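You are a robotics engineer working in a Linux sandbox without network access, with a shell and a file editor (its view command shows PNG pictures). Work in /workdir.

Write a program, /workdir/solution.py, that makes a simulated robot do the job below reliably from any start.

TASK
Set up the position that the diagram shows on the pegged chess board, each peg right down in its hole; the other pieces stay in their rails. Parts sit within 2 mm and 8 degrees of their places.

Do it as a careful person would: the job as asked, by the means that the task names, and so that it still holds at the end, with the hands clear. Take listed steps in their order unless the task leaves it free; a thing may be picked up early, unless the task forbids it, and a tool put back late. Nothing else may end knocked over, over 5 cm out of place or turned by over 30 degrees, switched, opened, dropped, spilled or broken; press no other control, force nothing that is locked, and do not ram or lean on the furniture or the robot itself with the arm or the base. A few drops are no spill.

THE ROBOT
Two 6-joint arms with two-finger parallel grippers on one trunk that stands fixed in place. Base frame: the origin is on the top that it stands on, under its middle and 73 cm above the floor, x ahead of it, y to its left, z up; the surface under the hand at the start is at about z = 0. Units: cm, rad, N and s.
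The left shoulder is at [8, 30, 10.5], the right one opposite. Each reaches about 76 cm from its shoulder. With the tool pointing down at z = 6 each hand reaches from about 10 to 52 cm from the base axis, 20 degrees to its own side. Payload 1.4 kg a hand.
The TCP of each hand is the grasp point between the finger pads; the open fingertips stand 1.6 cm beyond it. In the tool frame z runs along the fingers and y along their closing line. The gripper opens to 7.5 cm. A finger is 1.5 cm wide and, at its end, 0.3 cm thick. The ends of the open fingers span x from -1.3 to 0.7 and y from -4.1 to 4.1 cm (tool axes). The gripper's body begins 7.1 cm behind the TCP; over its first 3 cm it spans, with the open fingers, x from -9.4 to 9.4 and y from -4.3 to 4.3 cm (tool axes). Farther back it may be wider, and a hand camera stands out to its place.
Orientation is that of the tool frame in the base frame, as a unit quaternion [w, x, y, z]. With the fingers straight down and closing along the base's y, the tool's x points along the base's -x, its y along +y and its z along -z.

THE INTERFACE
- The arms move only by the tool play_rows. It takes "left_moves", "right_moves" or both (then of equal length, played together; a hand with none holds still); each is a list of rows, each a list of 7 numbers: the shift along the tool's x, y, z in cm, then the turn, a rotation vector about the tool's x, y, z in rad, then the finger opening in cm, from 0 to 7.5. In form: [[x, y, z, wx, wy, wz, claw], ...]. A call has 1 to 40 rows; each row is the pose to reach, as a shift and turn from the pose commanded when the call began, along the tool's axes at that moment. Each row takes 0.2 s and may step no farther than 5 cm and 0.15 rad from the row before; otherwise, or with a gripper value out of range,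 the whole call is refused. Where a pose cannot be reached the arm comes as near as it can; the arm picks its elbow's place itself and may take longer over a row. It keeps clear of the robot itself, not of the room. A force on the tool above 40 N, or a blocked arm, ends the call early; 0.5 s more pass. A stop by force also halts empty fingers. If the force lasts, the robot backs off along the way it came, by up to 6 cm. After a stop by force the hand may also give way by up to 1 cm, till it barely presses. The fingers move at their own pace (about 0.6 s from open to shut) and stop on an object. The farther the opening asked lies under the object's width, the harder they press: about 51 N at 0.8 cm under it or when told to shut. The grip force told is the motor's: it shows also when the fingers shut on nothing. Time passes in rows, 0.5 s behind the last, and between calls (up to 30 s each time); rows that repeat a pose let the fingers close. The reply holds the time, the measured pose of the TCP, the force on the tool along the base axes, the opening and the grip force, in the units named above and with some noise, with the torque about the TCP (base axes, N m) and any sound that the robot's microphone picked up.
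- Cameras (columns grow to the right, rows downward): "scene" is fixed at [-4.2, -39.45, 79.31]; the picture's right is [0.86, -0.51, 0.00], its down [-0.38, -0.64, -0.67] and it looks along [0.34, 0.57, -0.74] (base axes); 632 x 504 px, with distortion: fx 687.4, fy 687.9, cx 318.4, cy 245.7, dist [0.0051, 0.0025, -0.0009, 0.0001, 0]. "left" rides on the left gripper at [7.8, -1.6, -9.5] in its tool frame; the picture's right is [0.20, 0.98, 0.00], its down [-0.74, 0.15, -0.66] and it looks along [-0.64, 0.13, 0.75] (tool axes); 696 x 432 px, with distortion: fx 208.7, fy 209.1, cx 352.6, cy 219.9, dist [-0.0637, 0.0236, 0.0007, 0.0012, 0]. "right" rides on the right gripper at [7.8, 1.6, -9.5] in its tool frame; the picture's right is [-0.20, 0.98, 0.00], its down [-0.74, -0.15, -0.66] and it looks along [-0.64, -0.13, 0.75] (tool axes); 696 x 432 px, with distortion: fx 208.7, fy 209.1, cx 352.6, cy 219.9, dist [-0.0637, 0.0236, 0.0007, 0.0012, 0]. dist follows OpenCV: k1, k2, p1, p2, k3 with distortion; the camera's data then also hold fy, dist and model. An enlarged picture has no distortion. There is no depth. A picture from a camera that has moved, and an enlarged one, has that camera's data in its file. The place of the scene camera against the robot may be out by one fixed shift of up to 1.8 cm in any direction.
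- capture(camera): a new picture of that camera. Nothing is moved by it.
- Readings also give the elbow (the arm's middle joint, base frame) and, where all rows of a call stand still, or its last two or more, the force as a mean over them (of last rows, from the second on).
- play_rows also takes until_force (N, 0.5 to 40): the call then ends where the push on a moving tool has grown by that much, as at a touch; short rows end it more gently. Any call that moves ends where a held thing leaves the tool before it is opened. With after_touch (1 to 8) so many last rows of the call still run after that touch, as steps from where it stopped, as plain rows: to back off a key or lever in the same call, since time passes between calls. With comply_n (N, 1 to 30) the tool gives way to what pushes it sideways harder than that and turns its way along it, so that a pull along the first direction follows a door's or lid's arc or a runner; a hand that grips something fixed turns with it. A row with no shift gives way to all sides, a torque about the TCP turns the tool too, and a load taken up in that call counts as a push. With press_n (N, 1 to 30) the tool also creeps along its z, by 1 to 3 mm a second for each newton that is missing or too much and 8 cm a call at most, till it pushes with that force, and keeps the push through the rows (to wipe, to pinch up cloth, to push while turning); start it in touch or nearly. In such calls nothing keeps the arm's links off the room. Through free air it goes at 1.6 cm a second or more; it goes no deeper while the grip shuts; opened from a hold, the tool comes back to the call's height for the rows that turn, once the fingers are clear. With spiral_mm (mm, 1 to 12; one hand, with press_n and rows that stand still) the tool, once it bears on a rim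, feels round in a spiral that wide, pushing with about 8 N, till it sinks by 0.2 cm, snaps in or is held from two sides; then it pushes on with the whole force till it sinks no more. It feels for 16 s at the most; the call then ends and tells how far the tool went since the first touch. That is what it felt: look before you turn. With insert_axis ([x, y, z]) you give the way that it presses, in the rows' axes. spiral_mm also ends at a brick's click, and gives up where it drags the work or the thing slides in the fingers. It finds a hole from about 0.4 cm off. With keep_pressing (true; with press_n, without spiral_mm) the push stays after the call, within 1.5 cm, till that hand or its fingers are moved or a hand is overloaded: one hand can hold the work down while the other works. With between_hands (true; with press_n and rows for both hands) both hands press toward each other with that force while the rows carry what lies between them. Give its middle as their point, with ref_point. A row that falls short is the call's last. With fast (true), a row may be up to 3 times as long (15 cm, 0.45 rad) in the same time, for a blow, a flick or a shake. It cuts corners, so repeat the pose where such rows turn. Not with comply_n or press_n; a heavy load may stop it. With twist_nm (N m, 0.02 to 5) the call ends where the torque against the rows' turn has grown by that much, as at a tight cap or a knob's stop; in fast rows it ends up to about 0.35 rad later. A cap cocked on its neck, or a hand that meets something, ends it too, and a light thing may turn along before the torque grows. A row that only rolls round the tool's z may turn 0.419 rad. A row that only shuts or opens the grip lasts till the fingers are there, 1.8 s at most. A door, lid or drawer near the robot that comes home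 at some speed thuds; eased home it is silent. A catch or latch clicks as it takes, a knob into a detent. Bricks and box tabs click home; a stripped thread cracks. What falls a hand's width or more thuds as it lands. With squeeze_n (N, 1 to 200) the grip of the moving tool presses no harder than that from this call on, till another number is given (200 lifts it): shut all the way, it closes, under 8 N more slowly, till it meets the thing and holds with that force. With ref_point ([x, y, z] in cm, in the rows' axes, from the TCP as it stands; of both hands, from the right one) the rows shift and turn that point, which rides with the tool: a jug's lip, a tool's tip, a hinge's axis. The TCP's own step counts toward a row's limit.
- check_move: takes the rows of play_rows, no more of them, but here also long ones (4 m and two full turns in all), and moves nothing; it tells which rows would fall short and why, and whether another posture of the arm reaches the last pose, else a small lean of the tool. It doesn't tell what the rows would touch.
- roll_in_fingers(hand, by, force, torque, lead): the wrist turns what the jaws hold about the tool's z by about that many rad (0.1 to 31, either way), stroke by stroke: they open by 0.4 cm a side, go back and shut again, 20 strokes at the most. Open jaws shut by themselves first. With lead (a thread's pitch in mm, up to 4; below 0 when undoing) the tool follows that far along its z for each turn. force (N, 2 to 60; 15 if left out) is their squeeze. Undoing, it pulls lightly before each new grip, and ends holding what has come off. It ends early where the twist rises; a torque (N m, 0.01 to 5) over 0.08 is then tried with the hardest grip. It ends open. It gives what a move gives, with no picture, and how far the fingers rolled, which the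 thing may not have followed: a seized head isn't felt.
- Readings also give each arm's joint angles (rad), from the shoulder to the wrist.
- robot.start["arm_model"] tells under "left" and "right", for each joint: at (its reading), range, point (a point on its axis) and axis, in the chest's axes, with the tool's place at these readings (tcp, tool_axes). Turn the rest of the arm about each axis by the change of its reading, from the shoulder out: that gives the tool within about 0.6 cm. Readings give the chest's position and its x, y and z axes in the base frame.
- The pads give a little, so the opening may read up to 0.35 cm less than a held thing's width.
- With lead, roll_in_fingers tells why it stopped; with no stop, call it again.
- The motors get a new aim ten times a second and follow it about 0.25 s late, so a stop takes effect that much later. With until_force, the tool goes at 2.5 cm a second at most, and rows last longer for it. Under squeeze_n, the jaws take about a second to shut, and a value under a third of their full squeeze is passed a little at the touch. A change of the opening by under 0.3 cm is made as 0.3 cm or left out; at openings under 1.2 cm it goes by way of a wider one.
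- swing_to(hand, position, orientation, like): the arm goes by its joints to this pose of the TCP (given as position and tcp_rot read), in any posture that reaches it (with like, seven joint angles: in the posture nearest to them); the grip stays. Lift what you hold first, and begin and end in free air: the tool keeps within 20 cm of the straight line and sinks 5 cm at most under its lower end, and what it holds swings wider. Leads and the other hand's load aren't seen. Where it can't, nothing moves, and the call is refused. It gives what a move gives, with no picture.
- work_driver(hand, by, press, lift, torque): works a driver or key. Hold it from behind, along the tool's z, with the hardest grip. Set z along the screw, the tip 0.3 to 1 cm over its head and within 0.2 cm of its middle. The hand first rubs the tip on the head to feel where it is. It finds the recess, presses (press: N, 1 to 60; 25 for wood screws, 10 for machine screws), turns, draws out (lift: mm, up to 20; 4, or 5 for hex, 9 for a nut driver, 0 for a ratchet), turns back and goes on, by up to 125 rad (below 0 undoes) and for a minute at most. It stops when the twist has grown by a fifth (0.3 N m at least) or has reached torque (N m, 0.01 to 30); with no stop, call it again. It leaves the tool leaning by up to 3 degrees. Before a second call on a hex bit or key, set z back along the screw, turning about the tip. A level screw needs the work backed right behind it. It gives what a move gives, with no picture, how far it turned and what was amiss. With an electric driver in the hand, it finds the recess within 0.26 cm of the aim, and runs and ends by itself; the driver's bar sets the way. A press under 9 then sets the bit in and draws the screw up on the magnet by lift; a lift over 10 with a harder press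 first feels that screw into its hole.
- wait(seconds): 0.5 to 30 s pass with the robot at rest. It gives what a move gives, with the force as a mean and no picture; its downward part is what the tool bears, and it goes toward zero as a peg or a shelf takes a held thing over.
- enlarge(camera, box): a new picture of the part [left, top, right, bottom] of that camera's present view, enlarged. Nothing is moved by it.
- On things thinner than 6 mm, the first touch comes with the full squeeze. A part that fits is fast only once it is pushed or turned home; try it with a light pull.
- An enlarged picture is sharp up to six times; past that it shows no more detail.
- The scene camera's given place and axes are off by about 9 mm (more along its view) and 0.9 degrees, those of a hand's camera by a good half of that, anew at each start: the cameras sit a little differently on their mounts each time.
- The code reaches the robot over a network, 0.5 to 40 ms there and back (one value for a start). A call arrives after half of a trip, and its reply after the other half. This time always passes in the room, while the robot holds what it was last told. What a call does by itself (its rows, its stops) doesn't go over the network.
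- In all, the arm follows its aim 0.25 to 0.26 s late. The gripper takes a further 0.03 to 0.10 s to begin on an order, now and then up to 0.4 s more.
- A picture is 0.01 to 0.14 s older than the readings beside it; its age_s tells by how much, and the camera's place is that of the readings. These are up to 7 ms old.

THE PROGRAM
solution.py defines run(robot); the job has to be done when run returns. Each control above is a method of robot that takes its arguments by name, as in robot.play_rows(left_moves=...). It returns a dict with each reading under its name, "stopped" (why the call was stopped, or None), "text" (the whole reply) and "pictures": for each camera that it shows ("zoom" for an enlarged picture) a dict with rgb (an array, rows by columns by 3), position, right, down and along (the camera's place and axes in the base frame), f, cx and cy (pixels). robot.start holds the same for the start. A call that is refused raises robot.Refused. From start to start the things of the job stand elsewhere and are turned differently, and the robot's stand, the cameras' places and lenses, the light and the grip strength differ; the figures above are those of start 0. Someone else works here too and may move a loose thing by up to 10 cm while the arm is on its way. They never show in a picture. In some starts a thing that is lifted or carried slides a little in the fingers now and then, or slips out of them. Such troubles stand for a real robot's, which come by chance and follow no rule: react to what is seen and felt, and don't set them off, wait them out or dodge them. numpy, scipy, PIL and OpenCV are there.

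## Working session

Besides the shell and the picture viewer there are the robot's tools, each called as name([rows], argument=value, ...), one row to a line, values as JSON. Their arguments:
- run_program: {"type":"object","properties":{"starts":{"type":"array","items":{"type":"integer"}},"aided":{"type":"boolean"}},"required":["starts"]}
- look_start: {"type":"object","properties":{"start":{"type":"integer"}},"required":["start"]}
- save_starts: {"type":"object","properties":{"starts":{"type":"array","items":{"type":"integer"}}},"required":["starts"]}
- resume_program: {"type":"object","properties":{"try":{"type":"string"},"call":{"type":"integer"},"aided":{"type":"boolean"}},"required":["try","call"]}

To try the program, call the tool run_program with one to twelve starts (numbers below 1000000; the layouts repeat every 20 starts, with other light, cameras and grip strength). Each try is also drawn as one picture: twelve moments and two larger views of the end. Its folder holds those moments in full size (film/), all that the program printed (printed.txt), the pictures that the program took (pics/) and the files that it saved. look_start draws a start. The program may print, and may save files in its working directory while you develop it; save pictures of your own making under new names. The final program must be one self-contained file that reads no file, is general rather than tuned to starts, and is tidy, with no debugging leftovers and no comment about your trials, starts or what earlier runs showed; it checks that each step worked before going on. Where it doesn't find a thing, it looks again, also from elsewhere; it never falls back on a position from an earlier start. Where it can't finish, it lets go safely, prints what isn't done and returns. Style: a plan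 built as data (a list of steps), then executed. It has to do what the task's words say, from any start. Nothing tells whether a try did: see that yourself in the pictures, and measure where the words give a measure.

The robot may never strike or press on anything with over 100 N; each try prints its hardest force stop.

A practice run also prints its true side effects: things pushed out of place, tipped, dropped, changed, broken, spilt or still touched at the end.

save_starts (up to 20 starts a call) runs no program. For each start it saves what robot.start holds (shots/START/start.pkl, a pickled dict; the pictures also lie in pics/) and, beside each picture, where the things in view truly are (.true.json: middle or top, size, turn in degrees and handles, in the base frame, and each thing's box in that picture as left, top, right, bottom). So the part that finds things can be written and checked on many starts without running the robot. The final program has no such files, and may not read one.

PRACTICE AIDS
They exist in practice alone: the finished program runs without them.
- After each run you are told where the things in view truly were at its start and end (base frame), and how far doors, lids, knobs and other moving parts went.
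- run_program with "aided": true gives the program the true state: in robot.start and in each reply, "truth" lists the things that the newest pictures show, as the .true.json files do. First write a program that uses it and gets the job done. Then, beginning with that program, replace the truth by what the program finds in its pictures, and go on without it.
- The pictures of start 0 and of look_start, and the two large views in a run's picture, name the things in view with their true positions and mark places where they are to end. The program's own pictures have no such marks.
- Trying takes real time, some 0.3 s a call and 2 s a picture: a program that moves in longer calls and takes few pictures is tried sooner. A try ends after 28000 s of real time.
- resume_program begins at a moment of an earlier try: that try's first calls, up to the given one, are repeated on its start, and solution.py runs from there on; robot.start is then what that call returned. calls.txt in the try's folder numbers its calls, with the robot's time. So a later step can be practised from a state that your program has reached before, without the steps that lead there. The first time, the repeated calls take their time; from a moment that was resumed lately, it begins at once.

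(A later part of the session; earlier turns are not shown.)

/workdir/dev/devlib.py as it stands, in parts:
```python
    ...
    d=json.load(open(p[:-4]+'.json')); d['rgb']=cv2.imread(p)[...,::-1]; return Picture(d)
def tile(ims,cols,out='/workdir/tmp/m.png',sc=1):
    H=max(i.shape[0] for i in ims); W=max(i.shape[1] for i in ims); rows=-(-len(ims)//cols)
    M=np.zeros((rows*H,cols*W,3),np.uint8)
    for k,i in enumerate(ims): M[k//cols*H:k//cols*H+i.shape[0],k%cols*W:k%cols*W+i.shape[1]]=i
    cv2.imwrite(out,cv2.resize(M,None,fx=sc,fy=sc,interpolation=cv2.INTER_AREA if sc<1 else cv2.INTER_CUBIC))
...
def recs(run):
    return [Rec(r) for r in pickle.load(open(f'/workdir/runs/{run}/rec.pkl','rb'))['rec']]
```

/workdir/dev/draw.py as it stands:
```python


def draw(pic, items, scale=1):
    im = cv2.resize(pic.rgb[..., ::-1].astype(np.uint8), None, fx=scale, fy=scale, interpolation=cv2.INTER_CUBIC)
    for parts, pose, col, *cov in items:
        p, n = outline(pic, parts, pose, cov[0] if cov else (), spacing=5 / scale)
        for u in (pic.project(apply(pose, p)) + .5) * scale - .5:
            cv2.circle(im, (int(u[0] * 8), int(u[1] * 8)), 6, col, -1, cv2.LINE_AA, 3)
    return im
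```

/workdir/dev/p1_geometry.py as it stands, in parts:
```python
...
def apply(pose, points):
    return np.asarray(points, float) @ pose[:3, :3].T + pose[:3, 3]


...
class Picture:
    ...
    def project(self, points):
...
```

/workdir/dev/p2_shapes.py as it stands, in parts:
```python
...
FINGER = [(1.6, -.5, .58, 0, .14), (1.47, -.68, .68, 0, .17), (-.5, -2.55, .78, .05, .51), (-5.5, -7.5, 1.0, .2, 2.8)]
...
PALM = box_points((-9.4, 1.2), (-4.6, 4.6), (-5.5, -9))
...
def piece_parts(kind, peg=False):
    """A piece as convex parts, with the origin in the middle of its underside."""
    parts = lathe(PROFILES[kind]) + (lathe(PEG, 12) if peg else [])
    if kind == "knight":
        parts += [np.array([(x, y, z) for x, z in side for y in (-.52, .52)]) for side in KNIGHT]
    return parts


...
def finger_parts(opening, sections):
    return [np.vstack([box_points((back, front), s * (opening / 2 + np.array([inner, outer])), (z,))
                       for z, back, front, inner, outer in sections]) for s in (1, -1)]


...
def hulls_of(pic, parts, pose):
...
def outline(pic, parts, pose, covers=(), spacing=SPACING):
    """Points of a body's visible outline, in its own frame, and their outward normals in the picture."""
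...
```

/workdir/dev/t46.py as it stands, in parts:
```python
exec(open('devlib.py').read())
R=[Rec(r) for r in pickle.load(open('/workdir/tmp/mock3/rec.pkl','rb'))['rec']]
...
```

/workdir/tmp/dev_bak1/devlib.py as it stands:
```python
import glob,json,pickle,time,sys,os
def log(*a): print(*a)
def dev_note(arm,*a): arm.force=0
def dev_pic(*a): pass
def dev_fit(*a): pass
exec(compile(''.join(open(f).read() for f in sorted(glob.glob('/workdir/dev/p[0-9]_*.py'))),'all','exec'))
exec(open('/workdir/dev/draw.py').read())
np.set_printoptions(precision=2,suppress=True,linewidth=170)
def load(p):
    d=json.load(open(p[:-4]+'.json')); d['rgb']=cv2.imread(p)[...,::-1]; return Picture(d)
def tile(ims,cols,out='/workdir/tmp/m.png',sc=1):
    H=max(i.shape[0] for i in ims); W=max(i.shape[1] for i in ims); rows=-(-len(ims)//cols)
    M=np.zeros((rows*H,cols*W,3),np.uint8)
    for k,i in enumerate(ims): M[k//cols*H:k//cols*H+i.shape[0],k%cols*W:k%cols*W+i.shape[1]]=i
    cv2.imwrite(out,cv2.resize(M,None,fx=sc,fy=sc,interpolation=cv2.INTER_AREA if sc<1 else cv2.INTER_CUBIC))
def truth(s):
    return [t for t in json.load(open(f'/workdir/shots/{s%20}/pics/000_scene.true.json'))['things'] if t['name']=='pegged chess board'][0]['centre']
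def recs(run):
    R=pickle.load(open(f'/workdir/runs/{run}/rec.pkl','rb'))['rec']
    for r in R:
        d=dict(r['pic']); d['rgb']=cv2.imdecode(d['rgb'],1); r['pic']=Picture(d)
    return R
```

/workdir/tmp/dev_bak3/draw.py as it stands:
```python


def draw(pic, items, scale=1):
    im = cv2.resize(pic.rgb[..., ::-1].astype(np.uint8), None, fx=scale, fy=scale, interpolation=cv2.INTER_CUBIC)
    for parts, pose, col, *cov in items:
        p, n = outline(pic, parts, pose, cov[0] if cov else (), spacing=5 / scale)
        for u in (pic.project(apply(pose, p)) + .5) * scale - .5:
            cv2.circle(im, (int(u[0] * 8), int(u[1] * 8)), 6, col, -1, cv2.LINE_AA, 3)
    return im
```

```bash
cd /workdir/runs && sed -n '/STEP pick left the white knight/,/STEP release left the white knight/p' 022_start120/log.txt | grep -v "settle" | head -32 | cut -c1-165; cd ../dev; cat > t47.py <<'EOF'
exec(open('devlib.py').read())
R=recs('022_start120'); ims=[]
for k,r in enumerate(R[:-1]):
    if r['piece']==('white','knight') and r.f>230:
        pic,F=r['pic'],r['fingers']; H=R[k+1]['held']; cov=hulls_of(pic,finger_parts(r['width'],FINGER[:3])+finger_parts(r['width'],FINGER[2:])+[PALM],F)
        im=pic.rgb[...,::-1].astype(np.uint8).copy(); p,n=outline(pic,piece_parts('knight',True),F@H,cov,7)
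        for u in pic.project(apply(F@H,p)): cv2.circle(im,(int(u[0]),int(u[1])),1,(255,0,255),-1)
        im=im[::-1,::-1][:,170:530].copy(); cv2.putText(im,'t%.0f'%r['t'],(4,24),0,.8,(0,255,0),2); ims.append(im)
tile(ims,4,'/tmp/m.png',.85)
EOF
python t47.py
```

```text
  197 STEP pick left the white knight f4
  203     crossings 13
  203     look left tip [11.93 22.84  8.26] jump [0.35 0.84 0.1 ] [-2.62 -0.16  0.23] F [-5.4 -1.7 -2.7] w 3.42
  203     measure the white knight support 0.90 E 7.1 at [11.45 21.94 -0.1 ] off [-0.05  0.04  0.1 ] [ 0.26  0.12 -0.07]
  209     crossings None
  209     measure the white knight support 0.82 E 6.2 at [11.45 21.74 -0.14] off [-0.05 -0.16  0.06] [0.2  0.53 0.34]
  209     look left tip [11.74 21.94  1.56] jump [ 0.05  0.16 -0.06] [ 0. -0. -0.] F [0.5 0.7 2.1] w 3.42
  213     held 0.80 4.9 [-0.06  0.26 -0.1 ] [ 0.25  0.11 -3.04] slid 0.81 4.9 [-0.06  0.26 -0.11] [ 0.62  0.05 -2.88] w 2.32
  213 STEP carry left the white knight f4
  218     crossings 27
  218     look left tip [-1.73 -5.62  6.74] jump [-0.36 -0.84  0.03] [ 2.49  0.32 -0.32] F [-2.2  3.8 -3.7] w 2.32
  218     held 0.65 3.4 [ 0.1  -0.12 -0.06] [ 0.58  0.76 -0.16] slid 0.67 3.5 [ 0.1  -0.11 -0.22] [ 0.53  0.59 -0.55] w 2.32
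  218 STEP insert left the white knight f4
  220     crossings 27
  220     look left tip [-1.33 -4.68  3.67] jump [-0.12 -0.13  0.05] [0.04 0.01 0.26] F [-0.9 -1.2  2.3] w 2.32
  220     held 0.66 3.5 [0.02 0.01 0.05] [-0.08 -0.01 -0.25] slid 0.63 3.2 [0.01 0.01 0.15] [-0.08  0.3  -0.23] w 2.32
  220     peg miss [-0.14 -0.12  0.69]
  224     crossings 28
  224     look left tip [-1.15 -4.66  3.02] jump [ 0.02  0.01 -0.01] [ 0.01 -0.03  0.  ] F [-1.1 -1.4  2.1] w 2.32
  224     held 0.66 3.5 [-0.01  0.01  0.04] [ 0.05  0.38 -0.16] slid 0.66 3.5 [-0.01  0.01  0.06] [ 0.06  0.7  -0.18] w 2.32
  224     peg miss [ 0.02 -0.06  0.03]
  227     lowered [ 0.12 -0.03  0.77] [ 0.8 -2.5  7. ]
  228     pressed 3 [ 0.51 -0.21  0.62] [-0.11 -1.75 -0.33] [ 0.3 -1.2  7.8]
  230     crossings 25
  230     look left tip [-0.71 -4.76  2.49] jump [0.01 0.06 0.02] [-0.09  0.11 -0.07] F [-0.3  0.8 -0.4] w 2.32
  230     held 0.57 2.6 [ 0.05 -0.25  0.06] [ 0.28 -0.5   5.77] slid 0.56 2.4 [ 0.05 -0.23 -0.5 ] [ 0.29 -0.39  5.83] w 2.32
  230     height 1.09 [ 0.62 -0.23  0.62] tilt 5.5
  232     lowered [ 0.64 -0.16  0.48] [ 1.8 -2.2  5.4]
  234     pressed 7 [ 0.96 -0.29  0.22] [-0.32 -1.82 -0.25] [ 1.2 -1.   9.1]
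  236     crossings 24
  236     look left tip [-0.12 -4.73  2.22] jump [0.08 0.08 0.02] [-0.15  0.01 -0.13] F [-1.   1.   0.1] w 2.32
  236     held 0.48 1.5 [-0.07  0.02 -0.01] [-0.1   0.76 -3.94] slid 0.79 4.7 [-0.39  0.43  0.05] [ -0.35  29.12 -10.88] w 2.32
```

View /tmp/m.png

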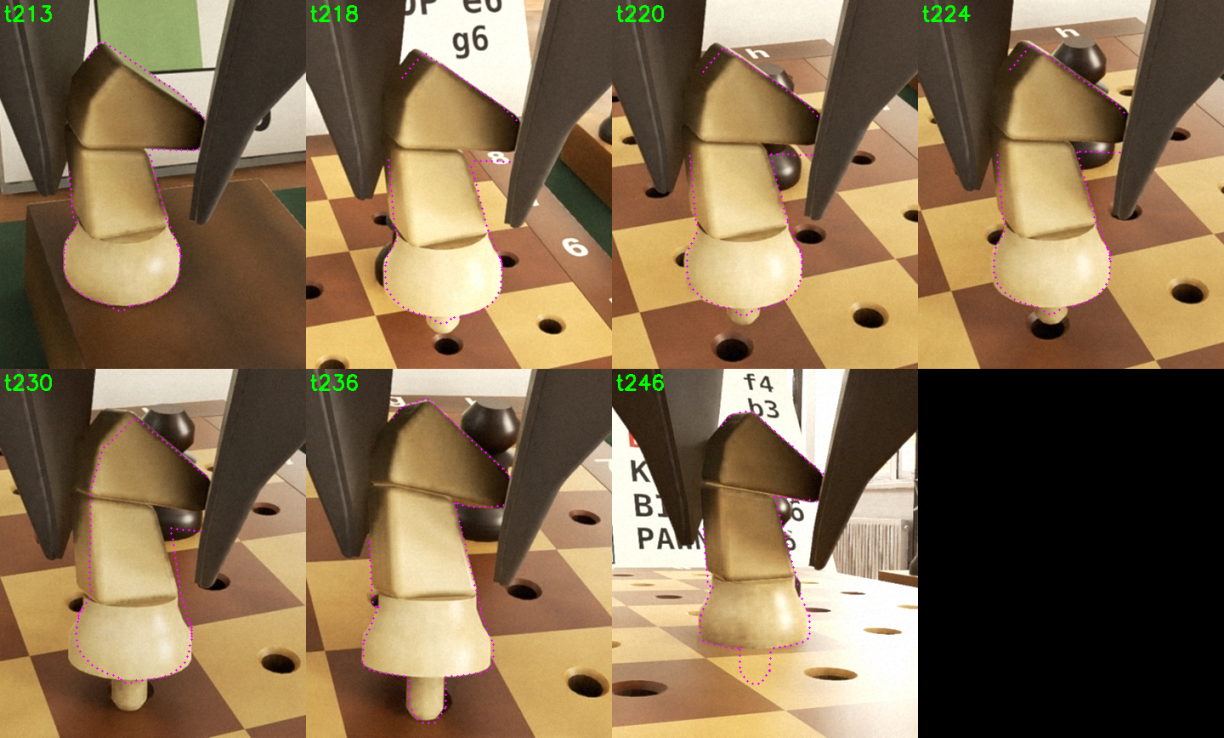

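```bash
cd /workdir && wc -l solution.py && ls dev && sed -n 1,330p solution.py
```

```text
1388 solution.py
arm0.py
base.py
build.py
bundle.py
cam17.npy
dev_head.py
devlib.py
draw.py
e2.py
e3.py
e4.py
e5.py
e6.py
exp.py
mk.sh
mock.py
p1_geometry.py
p2_shapes.py
p3_checker.py
p4_arm.py
p5_hand.py
p6_plan.py
p7_job.py
p8_run.py
plot.py
prep.py
shapes.py
t1.py
t10.py
t11.py
t12.py
t13.py
t14.py
t15.py
t16.py
t17.py
t2.py
t20.py
t21.py
t22.py
t23.py
t24.py
t25.py
t26.py
t27.py
t28.py
t3.py
t30.py
t31.py
t32.py
t33.py
t34.py
t35.py
t36.py
t37.py
t38.py
t4.py
t40.py
t41.py
t42.py
t43.py
t44.py
t45.py
t46.py
t47.py
t5.py
t6.py
t7.py
t8.py
t9.py
"""Set up the position of the diagram card on the pegged chess board.

The hand cameras do the measuring: the checker pattern gives a hand's true pose over the board, and the outlines
of the fingers and pieces tell where these are. Lengths are in cm. The board's frame has its origin in the middle
of the playing surface, x toward the eighth rank, y toward the a-file and z up.
"""
from collections import namedtuple
from contextlib import suppress
from dataclasses import dataclass
from functools import cache, cached_property
from itertools import product

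import cv2
import numpy as np
from numpy.linalg import inv, norm
from scipy.ndimage import maximum_filter
from scipy.optimize import least_squares
from scipy.spatial.distance import cdist
from scipy.spatial.transform import Rotation

UP = np.array([0.0, 0.0, 1.0])
BEARINGS = 8
PADDING = 130


class Trouble(Exception):
    """A step did not work."""


# ---------------------------------------------------------------- geometry

def frame(rot=None, pos=(0, 0, 0)):
    out = np.eye(4)
    if rot is not None:
        out[:3, :3] = rot
    out[:3, 3] = pos
    return out


def turn(vec):
    return cv2.Rodrigues(np.asarray(vec, float))[0]


def turn_of(pose):
    return Rotation.from_matrix(pose[:3, :3]).as_rotvec()


def yaw_of(pose):
    return np.arctan2(pose[1, 0], pose[0, 0])


def apply(pose, points):
    return np.asarray(points, float) @ pose[:3, :3].T + pose[:3, 3]


def nudged(pose, motion):
    """The pose after three turns and three shifts in its own frame."""
    return pose @ frame(turn(motion[:3]), motion[3:])


def raised(pose, height):
    return frame(None, UP * height) @ pose


def between(a, b, step, angle=0.1):
    """Poses from a (left out) to b, at most a step and an angle apart."""
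    shift, spin = b[:3, 3] - a[:3, 3], turn_of(inv(a) @ b)
    n = int(np.ceil(max(norm(shift) / step, norm(spin) / angle, 1)))
    return [frame(a[:3, :3] @ turn(spin * t), a[:3, 3] + shift * t) for t in np.arange(1, n + 1) / n]


def tool_rot(heading, lean):
    """Fingers down and leaning forward by `lean` degrees, toward `heading` degrees."""
    return turn(UP * np.radians(heading)) @ turn([0, -np.radians(lean), 0]) @ np.diag([-1.0, 1.0, -1.0])


def plane_grid(xs, ys):
    x, y = np.meshgrid(xs, ys, indexing="ij")
    return np.stack([x, y, np.zeros_like(x)], -1)


def box_points(*spans):
    return np.array(list(product(*spans)), float)


class Picture:
    """One picture with its lens. Points are given in the camera's frame."""

    def __init__(self, data, enlarged=False):
        self.rgb = np.asarray(data["rgb"], np.float32)
        self.grey = np.ascontiguousarray(self.rgb[..., :2].mean(-1))
        self.size = np.array(self.rgb.shape[1::-1])
        axes = np.column_stack([data["right"], data["down"], data["along"]])
        self.pose = frame(Rotation.from_matrix(axes).as_matrix(), data["position"])
        self.f = np.array([data["f"], data.get("fy", data["f"])], float)
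        self.dist = np.array(data.get("dist", np.zeros(5)), float)
        # A whole picture counts its middle from the corner of the first pixel, an enlarged one from its centre.
        self.c = np.array([data["cx"], data["cy"]]) - (0 if enlarged else .5)

    def in_blue(self):
        """Take the blue for the grey: pale green and white differ most in it, even under glare."""
        self.grey = np.ascontiguousarray(self.rgb[..., 2])
        return self

    def project(self, points):
        z = np.maximum(points[..., 2], 1e-3)
        x, y = np.clip(points[..., 0] / z, -3, 3), np.clip(points[..., 1] / z, -3, 3)
        k1, k2, p1, p2, k3 = self.dist
        r2 = x * x + y * y
        gain = 1 + r2 * (k1 + r2 * (k2 + r2 * k3))
        u = x * gain + 2 * p1 * x * y + p2 * (r2 + 2 * x * x)
        v = y * gain + p1 * (r2 + 2 * y * y) + 2 * p2 * x * y
        return np.stack([u, v], -1) * self.f + self.c

    def shows(self, pixels, border=4):
        return ((pixels > border) & (pixels < self.size - 1 - border)).all(-1)

    def sample(self, points, image):
        """Values of the image at a 2-D array of points; NaN outside it."""
        uv = self.project(points).astype(np.float32)
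        return cv2.remap(image, uv[..., 0], uv[..., 1], cv2.INTER_LINEAR,
                         borderMode=cv2.BORDER_CONSTANT, borderValue=(np.nan,) * 3)

    @cached_property
    def slopes(self):
        """The change of each colour from pixel to pixel, as a share of its level around there."""
        light = (self.rgb / 255) ** 1.6
        soft, level = cv2.GaussianBlur(light, (0, 0), 1), cv2.GaussianBlur(light, (0, 0), 5) + .025
        return [cv2.Sobel(soft, -1, *d, ksize=3) / 13 / level for d in ((1, 0), (0, 1))]

    def edges(self, pixels, normals):
        """How strongly the colour steps across an outline, at a 2-D array of pixels."""
        uv = pixels.astype(np.float32)
        gx, gy = (cv2.remap(g, uv[..., 0], uv[..., 1], cv2.INTER_LINEAR) for g in self.slopes)
        return edge_strength(gx * normals[..., :1] + gy * normals[..., 1:])

    @cached_property
    def outline_maps(self):
        """For each bearing of an outline's normal, how much each pixel looks like such an outline (padded)."""
        gx, gy = self.slopes
        full, maps = edge_strength(np.hypot(gx, gy)), []
        for a in np.arange(BEARINGS) * np.pi / BEARINGS:
            gain = edge_strength(gx * np.float32(np.cos(a)) + gy * np.float32(np.sin(a)))
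            like = gain / (gain + .02) * np.minimum(gain / (full + 1e-6), 1) ** 6
            maps.append(np.pad(cv2.dilate(like, np.ones((3, 3))), PADDING))
        return maps


def edge_strength(step):
    return np.sqrt(np.einsum("...i,...i", step, step)) / 1.5


# ---------------------------------------------------------------- the chess set and the gripper

SIDES = {"left": 1, "right": -1}
PITCH = 3.0
BOARD_TOP = 3.3
RAIL_TOP = -0.2
MAT_TOP = -2.4
DIAGRAM_PITCH = 3.2
DARK = .33  # a black piece is less bright than this, against the light squares
SQUARES = {f"{file}{r + 1}": np.array([r - 3.5, 3.5 - f, 0]) * PITCH for f, file in enumerate("abcdefgh") for r in range(8)}
RAILS = {side: {f"{side} rail {k + 1}": np.array([4.6 * k - 11.5, 20.5 * sign - 1.4 * (-1) ** k, RAIL_TOP]) for k in range(6)}
         for side, sign in SIDES.items()}
HOLES = SQUARES | RAILS["left"] | RAILS["right"]
LIGHT_SPOTS = np.array([middle + (.8, .8, 0) for middle in SQUARES.values() if (middle[0] - middle[1]) / PITCH % 2 == 0])
PEG = [(.14, -.9), (.29, -.68), (.3, 0)]
PEG_TIP = np.array([0, 0, -.9])
FOOT = [(1.045, 0), (1.045, .35)]
# Turned profiles as (radius, height).
PROFILES = {
    "pawn": FOOT + [(.61, .88), (.6, 1.65), (.8, 1.77), (.5, 1.98), (.69, 2.3), (.7, 2.68), (.42, 3.08)],
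    "rook": FOOT + [(.78, .85), (.72, 2.38), (.92, 2.58), (.92, 3.38), (.85, 3.68)],
    "knight": FOOT + [(.81, .91)],
    "bishop": FOOT + [(.65, .9), (.57, 2.15), (.84, 2.27), (.45, 2.6), (.69, 2.97), (.62, 3.5), (.16, 4.08),
                      (.24, 4.27), (.1, 4.5)],
    "queen": FOOT + [(.7, .88), (.58, 2.8), (.91, 2.95), (.56, 3.25), (.92, 4.35), (.42, 4.5), (.2, 4.88)],
    "king": FOOT + [(.72, .9), (.6, 3.0), (.94, 3.17), (.58, 3.47), (.86, 4.47), (.3, 4.68), (.18, 4.7), (.18, 5.8)],
}
# Height of the middle of the finger pads over a piece's underside.
GRIP_HEIGHT = {"pawn": 2.55, "rook": 3.15, "knight": 3.15, "bishop": 2.75, "queen": 3.75, "king": 3.75}
# The knight's neck and head, seen from the side, as (forward, height).
KNIGHT = [[(-.77, .91), (.68, .91), (.17, 2.72), (-.93, 2.9)],
          [(-.93, 2.9), (-.8, 3.65), (-.3, 4.22), (1.19, 3.06), (1.15, 2.64), (1.05, 2.55)]]
# A finger's cross-sections in the tool's frame: z, back x, front x, inner and outer y.
FINGER = [(1.6, -.5, .58, 0, .14), (1.47, -.68, .68, 0, .17), (-.5, -2.55, .78, .05, .51), (-5.5, -7.5, 1.0, .2, 2.8)]
FINGERTIP = np.array([0, 0, 1.6])
PAD = np.array([-.35, 0, .2])
PALM = box_points((-9.4, 1.2), (-4.6, 4.6), (-5.5, -9))


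def lathe(profile, sides=24):
    a = np.arange(sides) * 2 * np.pi / sides
    rings = [np.column_stack([r * np.cos(a), r * np.sin(a), np.full(sides, z)]) for r, z in profile]
    return [np.vstack(pair) for pair in zip(rings, rings[1:])]


@cache
def piece_parts(kind, peg=False):
    """A piece as convex parts, with the origin in the middle of its underside."""
    parts = lathe(PROFILES[kind]) + (lathe(PEG, 12) if peg else [])
    if kind == "knight":
        parts += [np.array([(x, y, z) for x, z in side for y in (-.52, .52)]) for side in KNIGHT]
    return parts


@cache
def piece_balls(kind):
    """A piece as balls that hold it: rows of x, y, z and radius."""
    radii, heights = np.array(PROFILES[kind] + ([(.95, 2), (1.2, 3), (.7, 4.2)] if kind == "knight" else [])).T
    levels = np.linspace(.2, heights[-1] - .3, 8)
    return np.array([(0, 0, z, max(.55, np.interp(z + np.linspace(-.4, .4, 9), heights, radii).max())) for z in levels])


def finger_parts(opening, sections):
    return [np.vstack([box_points((back, front), s * (opening / 2 + np.array([inner, outer])), (z,))
                       for z, back, front, inner, outer in sections]) for s in (1, -1)]


def gripper_points(opening, camera):
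    """Points on those parts of the gripper that can meet a piece."""
    table = np.array(FINGER)[::-1].T
    points = [box_points(np.linspace(-9.4, 2, 12), np.linspace(-4.3, 4.3, 9), (-7.1,)),
              camera + box_points(*[(-1.3, 0, 1.3)] * 3)]
    for z in np.linspace(-5.5, 1.6, 12):
        back, front, _, outer = (np.interp(z, table[0], row) for row in table[1:])
        points.append(box_points(np.linspace(back, front, 5), (-opening / 2 - outer, opening / 2 + outer), (z,)))
    return np.vstack(points)


# ---------------------------------------------------------------- outlines

Hull = namedtuple("Hull", "corners pixels normals lengths")
# support is how much an outline lies on edges, from 0 to 1; evidence is its length in cm times that, beyond chance.
Match = namedtuple("Match", "pose support evidence")
CHANCE, PLAIN = .35, .52
SPACING = 3.0
HALO = .35


def hulls_of(pic, parts, pose):
    hulls = []
    for corners in parts:
        uv = pic.project(apply(pose, corners))
        order = cv2.convexHull(uv.astype(np.float32), clockwise=False, returnPoints=False)[:, 0]
        edge = np.roll(uv[order], -1, 0) - uv[order]
        lengths = np.maximum(norm(edge, axis=1), 1e-6)
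        hulls.append(Hull(corners[order], uv[order], edge[:, ::-1] * (1, -1) / lengths[:, None], lengths))
    return hulls


def depth_in(hull, pixels):
    """How far pixels lie inside a hull (negative outside)."""
    return ((hull.pixels * hull.normals).sum(1) - pixels @ hull.normals.T).min(-1)


def in_sight(pic, pixels, covers, spare):
    clear = pic.shows(pixels, spare)
    for cover in covers:
        clear &= depth_in(cover, pixels) < -spare
    return clear


def outline(pic, parts, pose, covers=(), spacing=SPACING):
    """Points of a body's visible outline, in its own frame, and their outward normals in the picture."""
    hulls = hulls_of(pic, parts, pose)
    points, normals = [], []
    for hull in hulls:
        ends = np.cumsum(hull.lengths)
        s = np.arange(spacing / 2, min(ends[-1], 4000), spacing)
        i = np.searchsorted(ends, s)
        t = ((ends[i] - s) / hull.lengths[i])[:, None]
        p = hull.corners[i] * t + np.roll(hull.corners, -1, 0)[i] * (1 - t)
        pixels = pic.project(apply(pose, p))
        keep = in_sight(pic, pixels, covers, 3)
        for other in hulls:
            if other is not hull:
                keep &= depth_in(other, pixels + .3 * hull.normals[i]) < 0
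        points.append(p[keep])
        normals.append(hull.normals[i][keep])
    return np.vstack(points), np.vstack(normals)


def search_outline(pic, parts, guesses, reach, covers=()):
    """Guessed poses, each slid across the picture by up to `reach` cm to where it fits best; the best come first."""
    matches, maps = [Match(guesses[0], 0.0, -np.inf)], pic.outline_maps
    for pose in guesses:
        points, normals = outline(pic, parts, pose, covers)
        if len(points) < 20:
            continue
        count, few = len(points), np.s_[::max(1, len(points) // 120)]
        points, normals = apply(pose, points[few]), normals[few]
        scale = pic.f[0] / points[:, 2].mean()
        r = min(int(reach * scale), PADDING)
        corners = np.round(pic.project(points)).astype(int) + PADDING - r
        bearings = np.round(np.arctan2(normals[:, 1], normals[:, 0]) * BEARINGS / np.pi).astype(int) % BEARINGS
        support = sum(maps[b][v:v + 2 * r + 1, u:u + 2 * r + 1] for (u, v), b in zip(corners, bearings)) / len(points)
        v, u = np.unravel_index(support.argmax(), support.shape)
        slid = frame(None, np.array([u - r, v - r, 0]) / scale) @ pose
        matches.append(Match(slid, support[v, u], (support[v, u] - CHANCE) * count * SPACING / scale))
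    return sorted(matches, key=lambda match: -match.evidence)


def fit_outline(pic, parts, pose, sigma, covers=()):
    """Pull a body's pose in the camera's frame onto the picture's edges; also gives the share of its outline found.

    sigma tells how far the body may be from the given pose, for the three turns and three shifts in its own frame.
    Blur makes a body look a little wider or narrower, so that halo is fitted along."""
    prior, stiffness, share = pose, np.r_[sigma, .5] ** -2.0, 0.0
    for reach in (6, 4, 3, 2.5, 2.5):
        points, normals = outline(pic, parts, pose, covers)
        if len(points) < 20:
            return pose, 0.0
        pixels = pic.project(apply(pose, points))
        offsets = np.arange(-reach, reach + .1, .25)
        gain = pic.edges(pixels[:, None] + (offsets[:, None] + HALO) * normals[:, None], normals[:, None])
        gain = np.where(gain >= maximum_filter(gain, (1, 5)), gain, 0)
        gain[:, [0, -1]] = 0
        at = (gain / (gain + .03) * np.exp(-.5 * (offsets / reach) ** 2)).argmax(1)
        trust, seen = np.clip((gain[np.arange(len(at)), at] - .008) / .025, 0, 1), offsets[at]
        jac = np.column_stack([((pic.project(apply(nudged(pose, d), points)) - pixels) * normals).sum(1) * 1e3
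                               for d in np.eye(6) * 1e-3] + [np.ones(len(points))])
        away = inv(prior) @ pose
        away, step = np.r_[turn_of(away), away[:3, 3], 0], np.zeros(7)
        for _ in range(6):
            w = trust / (1 + (3.5 * (seen - jac @ step) / reach) ** 2) ** 2 / 6
            step = np.linalg.solve(jac.T @ (jac * w[:, None]) + np.diag(stiffness), jac.T @ (w * seen) - stiffness * away)
        pose, share = nudged(pose, step[:6]), float((trust * (abs(seen - jac @ step) < 1.3)).mean())
    return pose, share
```

```bash
cd /workdir && sed -n 330,700p solution.py
```

```text
def find_outline(pic, parts, guesses, reach, sigma, covers=(), tries=1):
    """The best match after fitting the likeliest of some guessed poses."""
    fits = [fit_outline(pic, parts, match.pose, sigma, covers)[0]
            for match in search_outline(pic, parts, guesses, reach, covers)[:tries]]
    return search_outline(pic, parts, fits, 0, covers)[0]


def likeness(pic, kind, pose, covers):
    """How much the thing at about this pose looks like a piece of this kind, from 0 to 1."""
    guess = search_outline(pic, piece_parts(kind), [pose], .35, covers)[0].pose
    return fit_outline(pic, piece_parts(kind), guess, [.01] * 3 + [.25] * 3, covers)[1]


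def shade_of(pic, view, seat, covers):
    """How bright the piece on a seat is against the board's light squares, leaving its highlights aside."""
    def greys(points):
        points = apply(view, points)
        return pic.sample(points[None], pic.grey)[0][in_sight(pic, pic.project(points), covers, 3)]

    body = greys(seat + box_points(*[np.linspace(-.4, .4, 5)] * 2, np.linspace(.4, 2.6, 12)))
    light = np.median(np.append(greys(LIGHT_SPOTS), np.percentile(pic.grey, 90)))
    return np.percentile(body, 25) / light if len(body) else DARK


# ---------------------------------------------------------------- checker patterns (board and diagram)

Checker = namedtuple("Checker", "pose points")


def crossings(flat, radius):
    """Strength and phase (twice the bearing of the light squares) of checker crossings in a flattened picture."""
    r = int(np.ceil(radius))
    x, y = np.mgrid[-r:r + 1, -r:r + 1].astype(np.float32)
    d, a = np.hypot(x, y), np.arctan2(y, x)
    w = np.clip(radius + .5 - d, 0, 1) * np.clip(d / (.4 * radius), 0, 1)
    unseen = cv2.dilate(np.isnan(flat).astype(np.uint8), (w > 0).astype(np.uint8)) > 0
    flat = np.nan_to_num(flat)

    def mean(image, k):
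        return cv2.filter2D(image, -1, (w * k / w.sum()).astype(np.float32))

    second = mean(flat, np.cos(2 * a)) + 1j * mean(flat, np.sin(2 * a))
    first = np.hypot(mean(flat, np.cos(a)), mean(flat, np.sin(a)))
    level = mean(flat, 1)
    spread = np.sqrt(np.maximum(mean(flat * flat, 1) - level ** 2, 0))
    strength = (abs(second) - first) / (spread + .03 * level + 1) * np.pi / 2
    return np.where(unseen, -1, strength), second / (abs(second) + 1e-6)


def fit_plane(pic, pose, points, pixels):
    fit = least_squares(lambda m: (pic.project(apply(nudged(pose, m), points)) - pixels).ravel(), np.zeros(6),
                        loss="soft_l1", f_scale=0.4, x_scale=[.05] * 3 + [1] * 3, max_nfev=40)
    return nudged(pose, fit.x), norm(fit.fun.reshape(-1, 2), axis=1)


def seen_crossings(pic, pose, pitch, reach, span=3, n=30):
    """The crossings that lie within `reach` squares of where the pose has them: {lattice index: place}."""
    xs = np.arange(-(span + 1) * n, (span + 1) * n + 1) * pitch / n
    flat = cv2.GaussianBlur(pic.sample(apply(pose, plane_grid(xs, xs)), pic.grey), (0, 0), .7)
    strength, phase = crossings(flat, .3 * n)
    flat, r, found = np.nan_to_num(flat), int(np.ceil(reach * n)), {}
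    for i, j in product(range(-span, span + 1), repeat=2):
        top, left = (i + span + 1) * n - r, (j + span + 1) * n - r
        window = np.s_[top:top + 2 * r + 1, left:left + 2 * r + 1]
        score = np.where((-1) ** (i + j) * phase[window].imag > .7, strength[window], -1)
        a, b = np.unravel_index(score.argmax(), score.shape)
        for size in (n // 6, n // 3) if score[a, b] > .5 else ():  # the wider window bridges corners parted by glare
            spot = np.array([[[b + left, a + top]]], np.float32)
            cv2.cornerSubPix(flat, spot, (size, size), (-1, -1), (3, 20, .01))
            if norm(spot[0, 0] - (b + left, a + top)) < 2:
                found[i, j] = np.array([*(spot[0, 0, ::-1] / n - span - 1) * pitch, 0])
                break
    return found


def refine_checker(pic, pose, pitch, reaches=(.3, .1, .06)):
    """Pull a close guess of a checker's pose in the camera's frame onto its inner crossings."""
    for reach in reaches:
        found = seen_crossings(pic, pose, pitch, reach)
        if len(found) < 7:
            return None
        points = np.array([(i * pitch, j * pitch, 0) for i, j in found])
        pixels = pic.project(apply(pose, list(found.values())))
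        pose, miss = fit_plane(pic, pose, points, pixels)
        good = miss < max(.5, 3 * np.median(miss))
        if good.sum() < 7 or np.linalg.svd(points[good] - points[good].mean(0))[1][1] < pitch:
            return None
        pose, miss = fit_plane(pic, pose, points[good], pixels[good])
    return Checker(pose, points[good]) if np.median(miss) < .8 else None


def plain_nodes(pic, pose, pitch, covers, span=3):
    """Which crossings of a lattice are in the picture, large enough to be seen and not hidden."""
    nodes = plane_grid(*[np.arange(-span, span + 1.0)] * 2) * pitch
    pixels, ahead, aside = (pic.project(apply(pose, nodes + d)) for d in ((0, 0, 0), (pitch, 0, 0), (0, pitch, 0)))
    width = np.linalg.svd(np.stack([ahead - pixels, aside - pixels], -1), compute_uv=False)[..., 1]
    return in_sight(pic, pixels, covers, 10) & (width > 7)


def lattice_scores(pic, pose, pitch, covers):
    """How well the eight by eight squares fit when they are slid by whole squares: {slide: score}."""
    found = seen_crossings(pic, pose, pitch, .12, span=9, n=18)
    votes = np.where(plain_nodes(pic, pose, pitch, covers, span=9), -.35, 0)
    for i, j in found:
        votes[i + 9, j + 9] = 1
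    return {(i, j): votes[i + 6:i + 13, j + 6:j + 13].sum()
            for i, j in product(range(-6, 7), repeat=2) if (i + j) % 2 == 0}


def grow_lattice(spots, phases, seed, n):
    """The crossings that form one lattice with the seed: {lattice index: number of the spot}."""
    bearing = (np.angle(phases[seed]) / 2 + np.pi / 2) % (np.pi / 2) - np.pi / 4
    offsets = spots - spots[seed]
    distance, like = norm(offsets, axis=1), (phases * phases[seed].conj()).real
    first = (0, 0) if (phases[seed] * np.exp(-2j * bearing)).imag > 0 else (1, 0)
    nodes = {first: seed}
    for k, step in enumerate(np.eye(2, dtype=int)):
        along = offsets @ [np.cos(bearing + k * np.pi / 2), np.sin(bearing + k * np.pi / 2)]
        near = np.flatnonzero((abs(along) > .93 * distance) & (abs(distance / n - 1.1) < .5) & (like < -.6))
        if not len(near):
            return nodes
        best = near[distance[near].argmin()]
        nodes[tuple(first + step * int(np.sign(along[best])))] = best
    for _ in range(12):
        index, places = np.array(list(nodes), float), spots[list(nodes.values())]
        for node in {(i + a, j + b) for i, j in nodes for a, b in product((-1, 0, 1), repeat=2)} - set(nodes):
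            w = 1 / (.3 + ((index - node) ** 2).sum(1, keepdims=True))
            guess = np.linalg.lstsq(w * np.column_stack([np.ones(len(w)), index - node]), w * places, rcond=None)[0][0]
            miss = norm(spots - guess, axis=1)
            k = miss.argmin()
            if miss[k] < .2 * n and like[k] * (-1) ** ((sum(node) + sum(first)) % 2) > .5 and k not in nodes.values():
                nodes[node] = k
        if len(nodes) == len(index):
            break
    return nodes


def lattices(pic, rough, pitch, tilt):
    """Poses of the lattices that lie near a rough plane and are turned by under 45 degrees in it."""
    n = 16
    xs = np.arange(-15 * n, 15 * n) * pitch / n
    strength, phase = crossings(pic.sample(apply(rough, plane_grid(xs, xs)), pic.grey), .3 * n)
    spots = np.argwhere((strength > .45) & (strength == maximum_filter(strength, n // 2)))
    spots = spots[np.argsort(-strength[tuple(spots.T)])][:400]
    taken = set()
    for seed in range(min(len(spots), 80)):
        nodes = {} if seed in taken else grow_lattice(spots, phase[tuple(spots.T)], seed, n)
        if len(nodes) < 8:
            continue
        taken |= set(nodes.values())
        index = np.array(list(nodes), float)
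        index -= 2 * np.round(index.mean(0) / 2)
        places = xs[spots[list(nodes.values())]]
        shape = np.linalg.lstsq(np.column_stack([index, np.ones(len(index))]), places, rcond=None)[0]
        pose = rough @ frame(turn(UP * yaw_of(shape.T)), [*shape[2], 0])
        flat = ((0, 0), (0, 1))
        pose, _ = fit_plane(pic, pose, np.pad(index * pitch, flat), pic.project(apply(rough, np.pad(places, flat))))
        if pose[:3, 2] @ rough[:3, 2] > np.cos(np.radians(tilt)):
            yield pose


def find_checker(pic, rough, pitch, covers=(), tilt=12, trust=0):
    """Find a checker near a rough pose in the camera's frame; `trust` favours the place that this pose gives it."""
    close = refine_checker(pic, rough, pitch) if trust else None
    best = 9, None
    for pose in [*lattices(pic, rough, pitch, tilt), *([close.pose] if close else [])]:
        ranked = []
        for slide, score in lattice_scores(pic, pose, pitch, covers).items():
            slid = pose @ frame(None, [slide[0] * pitch, slide[1] * pitch, 0])
            away = norm(inv(slid)[:2, 3] - inv(rough)[:2, 3]) / pitch
            ranked.append((score + trust * np.exp(-away ** 4 * 2), slid))
        ranked.sort(key=lambda entry: -entry[0])
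        if ranked[0][0] > max(ranked[1][0] + 2, best[0]):
            best = ranked[0]
    return None if best[1] is None else refine_checker(pic, best[1], pitch)


# ---------------------------------------------------------------- the diagram

# How far each printed figure reaches to the left and right of its square's middle, row by row from the top.
GLYPH_SIZE = 48
GLYPHS = {
    "pawn": [[3, 4, 4, 7, 8, 8, 7, 9, 12, 14, 15, 16, 16]] * 2,
    "rook": [[15, 15, 12, 11, 10, 10, 10, 10, 10, 11, 12, 14, 15]] * 2,
    "knight": [[0, 10, 11, 11, 12, 13, 14, 14, 14, 13, 10, 10, 10], [0, 2, 3, 5, 8, 10, 12, 13, 13, 14, 14, 15, 15]],
    "bishop": [[3, 5, 4, 7, 8, 9, 7, 6, 6, 6, 8, 10, 12]] * 2,
    "queen": [[5, 11, 18, 18, 16, 15, 14, 13, 12, 12, 12, 12, 12]] * 2,
    "king": [[2, 4, 4, 14, 17, 18, 18, 18, 16, 13, 12, 12, 12]] * 2,
}


def diagram_points(squares):
    """The corners of these squares in the diagram's frame."""
    return np.vstack([SQUARES[name] / PITCH + box_points((-.5, .5), (-.5, .5), (0,)) for name in squares]) * DIAGRAM_PITCH


def read_glyph(patch):
    """(colour, kind) for the upright picture of a square, () if it is empty and None if it is unclear."""
    inner = patch[3:-6, 3:-3]
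    half = inner.shape[1] // 2
    shade = (inner + 10) / (np.median(inner[:, [0, 1, -2, -1]], (0, 1)) + 10)
    marks = abs(shade - 1).mean(-1) > .13
    if marks.mean() < .04:
        return ()
    rows = marks.reshape(-1, 3, 2 * half).sum(1) >= 2
    reach = (half - np.array([rows.argmax(1), rows[:, ::-1].argmax(1)])) * rows.any(1)
    (miss, kind), (next_miss, _) = sorted((abs(reach - glyph).mean(), kind) for kind, glyph in GLYPHS.items())[:2]
    columns = np.arange(-half, half)
    body = np.repeat((columns >= -reach[0, :, None]) & (columns < reach[1, :, None]), 3, 0)
    if miss > 2.5 or miss > .7 * next_miss:
        return None
    return "white" if np.percentile(shade.mean(-1)[body], 70) > .87 else "black", kind


def read_squares(pic, diagram, covers):
    """What the squares that a picture shows clearly hold: {square: (colour, kind) or ()}."""
    xs = (.5 - (np.arange(GLYPH_SIZE) + .5) / GLYPH_SIZE) * DIAGRAM_PITCH
    found = {}
    for name, middle in SQUARES.items():
        points = apply(diagram, plane_grid(xs, xs) + middle * DIAGRAM_PITCH / PITCH)
        if in_sight(pic, pic.project(points[::8, ::8]), covers, 8).all():
            found[name] = read_glyph(np.nan_to_num(pic.sample(points, pic.rgb)))
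    return {name: content for name, content in found.items() if content is not None}


# ---------------------------------------------------------------- the arms

JOINT_FRICTION = np.array([.009, .012, .017, .016, .013, .015])  # how far a joint trails its aim, rad
JOINT_STIFFNESS = np.array([80, 80, 80, 10, 10, 10])  # N m per rad


class Kinematics:
    def __init__(self, start, side):
        model = start["arm_model"][side]
        self.used = [i for i, axis in enumerate(model["axis"]) if norm(axis) > .5]
        self.at, self.range, self.points, axes = (np.array(model[k])[self.used] for k in ("at", "range", "point", "axis"))
        self.axes = axes / norm(axes, axis=1, keepdims=True)
        self.chest = frame(np.array(start["chest axes"]).T, start["chest position"])
        self.tool = frame(Rotation.from_matrix(np.array(model["tool_axes"]).T).as_matrix(), model["tcp"])
        self.foot = apply(self.chest, self.points[0])
        upper, fore = np.diff(self.points[1:4], axis=0)
        self.range[2, 0] = self.at[2] - np.arccos(upper @ fore / norm(upper) / norm(fore)) + .1

    def forward(self, q):
        """The tool's pose, and its shift and turn for each joint."""
        pose, lines = self.chest, []
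        for point, axis, angle in zip(self.points, self.axes, q - self.at):
            lines.append((apply(pose, point), pose[:3, :3] @ axis))
            rot = turn(axis * angle)
            pose = pose @ frame(rot, point - rot @ point)
        pose = pose @ self.tool
        at, along = np.array(lines).transpose(1, 0, 2)
        return pose, np.vstack([np.cross(along, pose[:3, 3] - at).T, along.T])

    def bearing(self, point):
        return np.arctan2(point[1] - self.foot[1], point[0] - self.foot[0])

    def outward(self, pose, by):
        bearing = self.bearing(pose[:3, 3])
        return frame(None, (by * np.cos(bearing), by * np.sin(bearing), 0)) @ pose

    def solve(self, goal, q=None, spare=0.0):
        """Joint angles for a tool pose that keep `spare` rad from the joints' ends, or None."""
        if q is None:
            q = np.r_[self.bearing(goal[:3, 3]) * self.axes[0, 2], self.at[1:]]
        weight = np.array([1, 1, 1, 20, 20, 20])
        for _ in range(25):
            pose, jac = self.forward(q)
            miss = weight * np.r_[goal[:3, 3] - pose[:3, 3], turn_of(goal @ inv(pose))]
            if norm(miss) < .005:
                return q
            jac = jac * weight[:, None]
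            step = np.linalg.solve(jac.T @ jac + .5 * np.eye(6), jac.T @ miss)
            q = np.clip(q + step / max(1, abs(step).max() / .5), self.range[:, 0] + spare, self.range[:, 1] - spare)
        return None


class Arm:
    """Moves one arm by its own readings, making up for the friction in its joints."""

    def __init__(self, robot, side):
        self.robot, self.side, self.kin = robot, side, Kinematics(robot.start, side)
        self.friction = np.array([JOINT_FRICTION, JOINT_FRICTION])  # backward and forward
        self.note(robot.start)
        self.aim, self.opening = self.pose, 7.5

    def note(self, reply):
        w, x, y, z = reply[f"{self.side}_tcp_rot"]
        self.pose = frame(Rotation.from_quat([x, y, z, w]).as_matrix(), reply[f"{self.side}_position"])
        self.width = reply[f"{self.side}_grip_width"]
        rough = np.array(reply[f"{self.side}_joint angles"])[self.kin.used]
        fine = self.kin.solve(self.pose, rough, -.05)
        self.q = rough if fine is None else fine

    def finish(self, reply, aim):
        self.aim = aim
        self.note(reply)
        if reply["stopped"] or "out of reach" in reply["text"]:
            self.aim = self.pose
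            raise Trouble(f"the {self.side} arm stopped short ({reply['stopped'] or 'out of reach'})")

    def rows(self, aims):
        steps = [inv(self.aim) @ aim for aim in aims]
        return {f"{self.side}_moves": [[*step[:3, 3].tolist(), *turn_of(step).tolist(), self.opening] for step in steps]}

    def send(self, aims, rest=1):
        """Command these poses one after the other, and rest for some rows at the last."""
        path = [self.aim]
        for aim in aims:
            path += between(path[-1], aim, 4.5, .14)
        path = path[1:] + path[-1:] * rest
        for k in range(0, len(path), 40):
            self.finish(self.robot.play_rows(**self.rows(path[k:k + 40])), path[k:k + 40][-1])

    def pin_aim(self):
        """Rows count from the commanded pose, which no reading tells; a swing to it makes it known."""
        x, y, z, w = Rotation.from_matrix(self.aim[:3, :3]).as_quat().tolist()
        reply = self.robot.swing_to(hand=self.side, position=self.aim[:3, 3].tolist(), orientation=[w, x, y, z])
        self.finish(reply, self.aim)

    def grip(self, opening, squeeze=40):
        self.opening = opening
        self.finish(self.robot.play_rows(**self.rows([self.aim] * 3), squeeze_n=squeeze), self.aim)

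    def clasp(self):
        """Shut the fingers softly, so that they don't flick a piece away, and then firmly."""
        self.grip(0, 10)
        self.grip(0)

    def lead(self):
        """How far the joints' aims are ahead of them."""
        aims = self.kin.solve(self.aim, self.q, -.05)
        return np.zeros(6) if aims is None else aims - self.q

    def follow(self, path, rest=2):
        q, lead, aims = self.q, np.clip(self.lead(), -self.friction[0], self.friction[1]), []
        for pose in path:
            last, q = q, self.kin.solve(pose, q, .035)
            if q is None:
                raise Trouble(f"the {self.side} arm can't reach")
            needed = np.where(q > last, self.friction[1], -self.friction[0])
            lead = lead + (needed - lead) * np.minimum(abs(q - last) / .004, 1)
            aims.append(self.kin.forward(q + lead)[0])
        self.send(aims, rest)

    def settle(self, goal, point, slack):
        """Bring a point of the tool to where the goal has it, moving only the joints that are worth stirring."""
        slack = np.r_[slack, slack, 1.5 * slack, .015, .015, .03]
        for _ in range(8):
            jac = self.kin.forward(self.q)[1]
            jac = np.vstack([jac[:3] + np.cross(jac[3:].T, self.pose[:3, :3] @ point).T, jac[3:]]) / slack[:, None]
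            miss = np.r_[apply(goal, point) - apply(self.pose, point), turn_of(goal @ inv(self.pose))] / slack
            choices = [np.linalg.pinv(jac * use) @ miss * use for use in product((0, 1), repeat=6)]
            step = min(choices, key=lambda s: norm(miss - jac @ s) ** 2 + norm(jac * (s != 0) * .002) ** 2)
            if norm(miss) < 1.3 or not step.any():
                break
            way, sign, before = ((step > 0).astype(int), np.arange(6)), np.sign(step), self.q
            idle = np.clip(self.lead(), -.6 * self.friction[0], .6 * self.friction[1])
            aims = before + np.where(step != 0, step + sign * self.friction[way], idle)
            self.send([self.kin.forward(aims)[0]])
            moved = (self.q - before) * sign > .0012
            felt = np.where(moved, (self.friction[way] + (aims - self.q) * sign) / 2, self.friction[way] + .002)
            self.friction[way] = np.where(step != 0, np.clip(felt, .002, .032), self.friction[way])

    def bear_down(self, goal, force):
        """Aim for a pose and add what the soft joints need to push straight down there with this force (N)."""
        q = self.kin.solve(goal, self.q)
        if q is None:
            raise Trouble(f"the {self.side} arm can't reach")
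```

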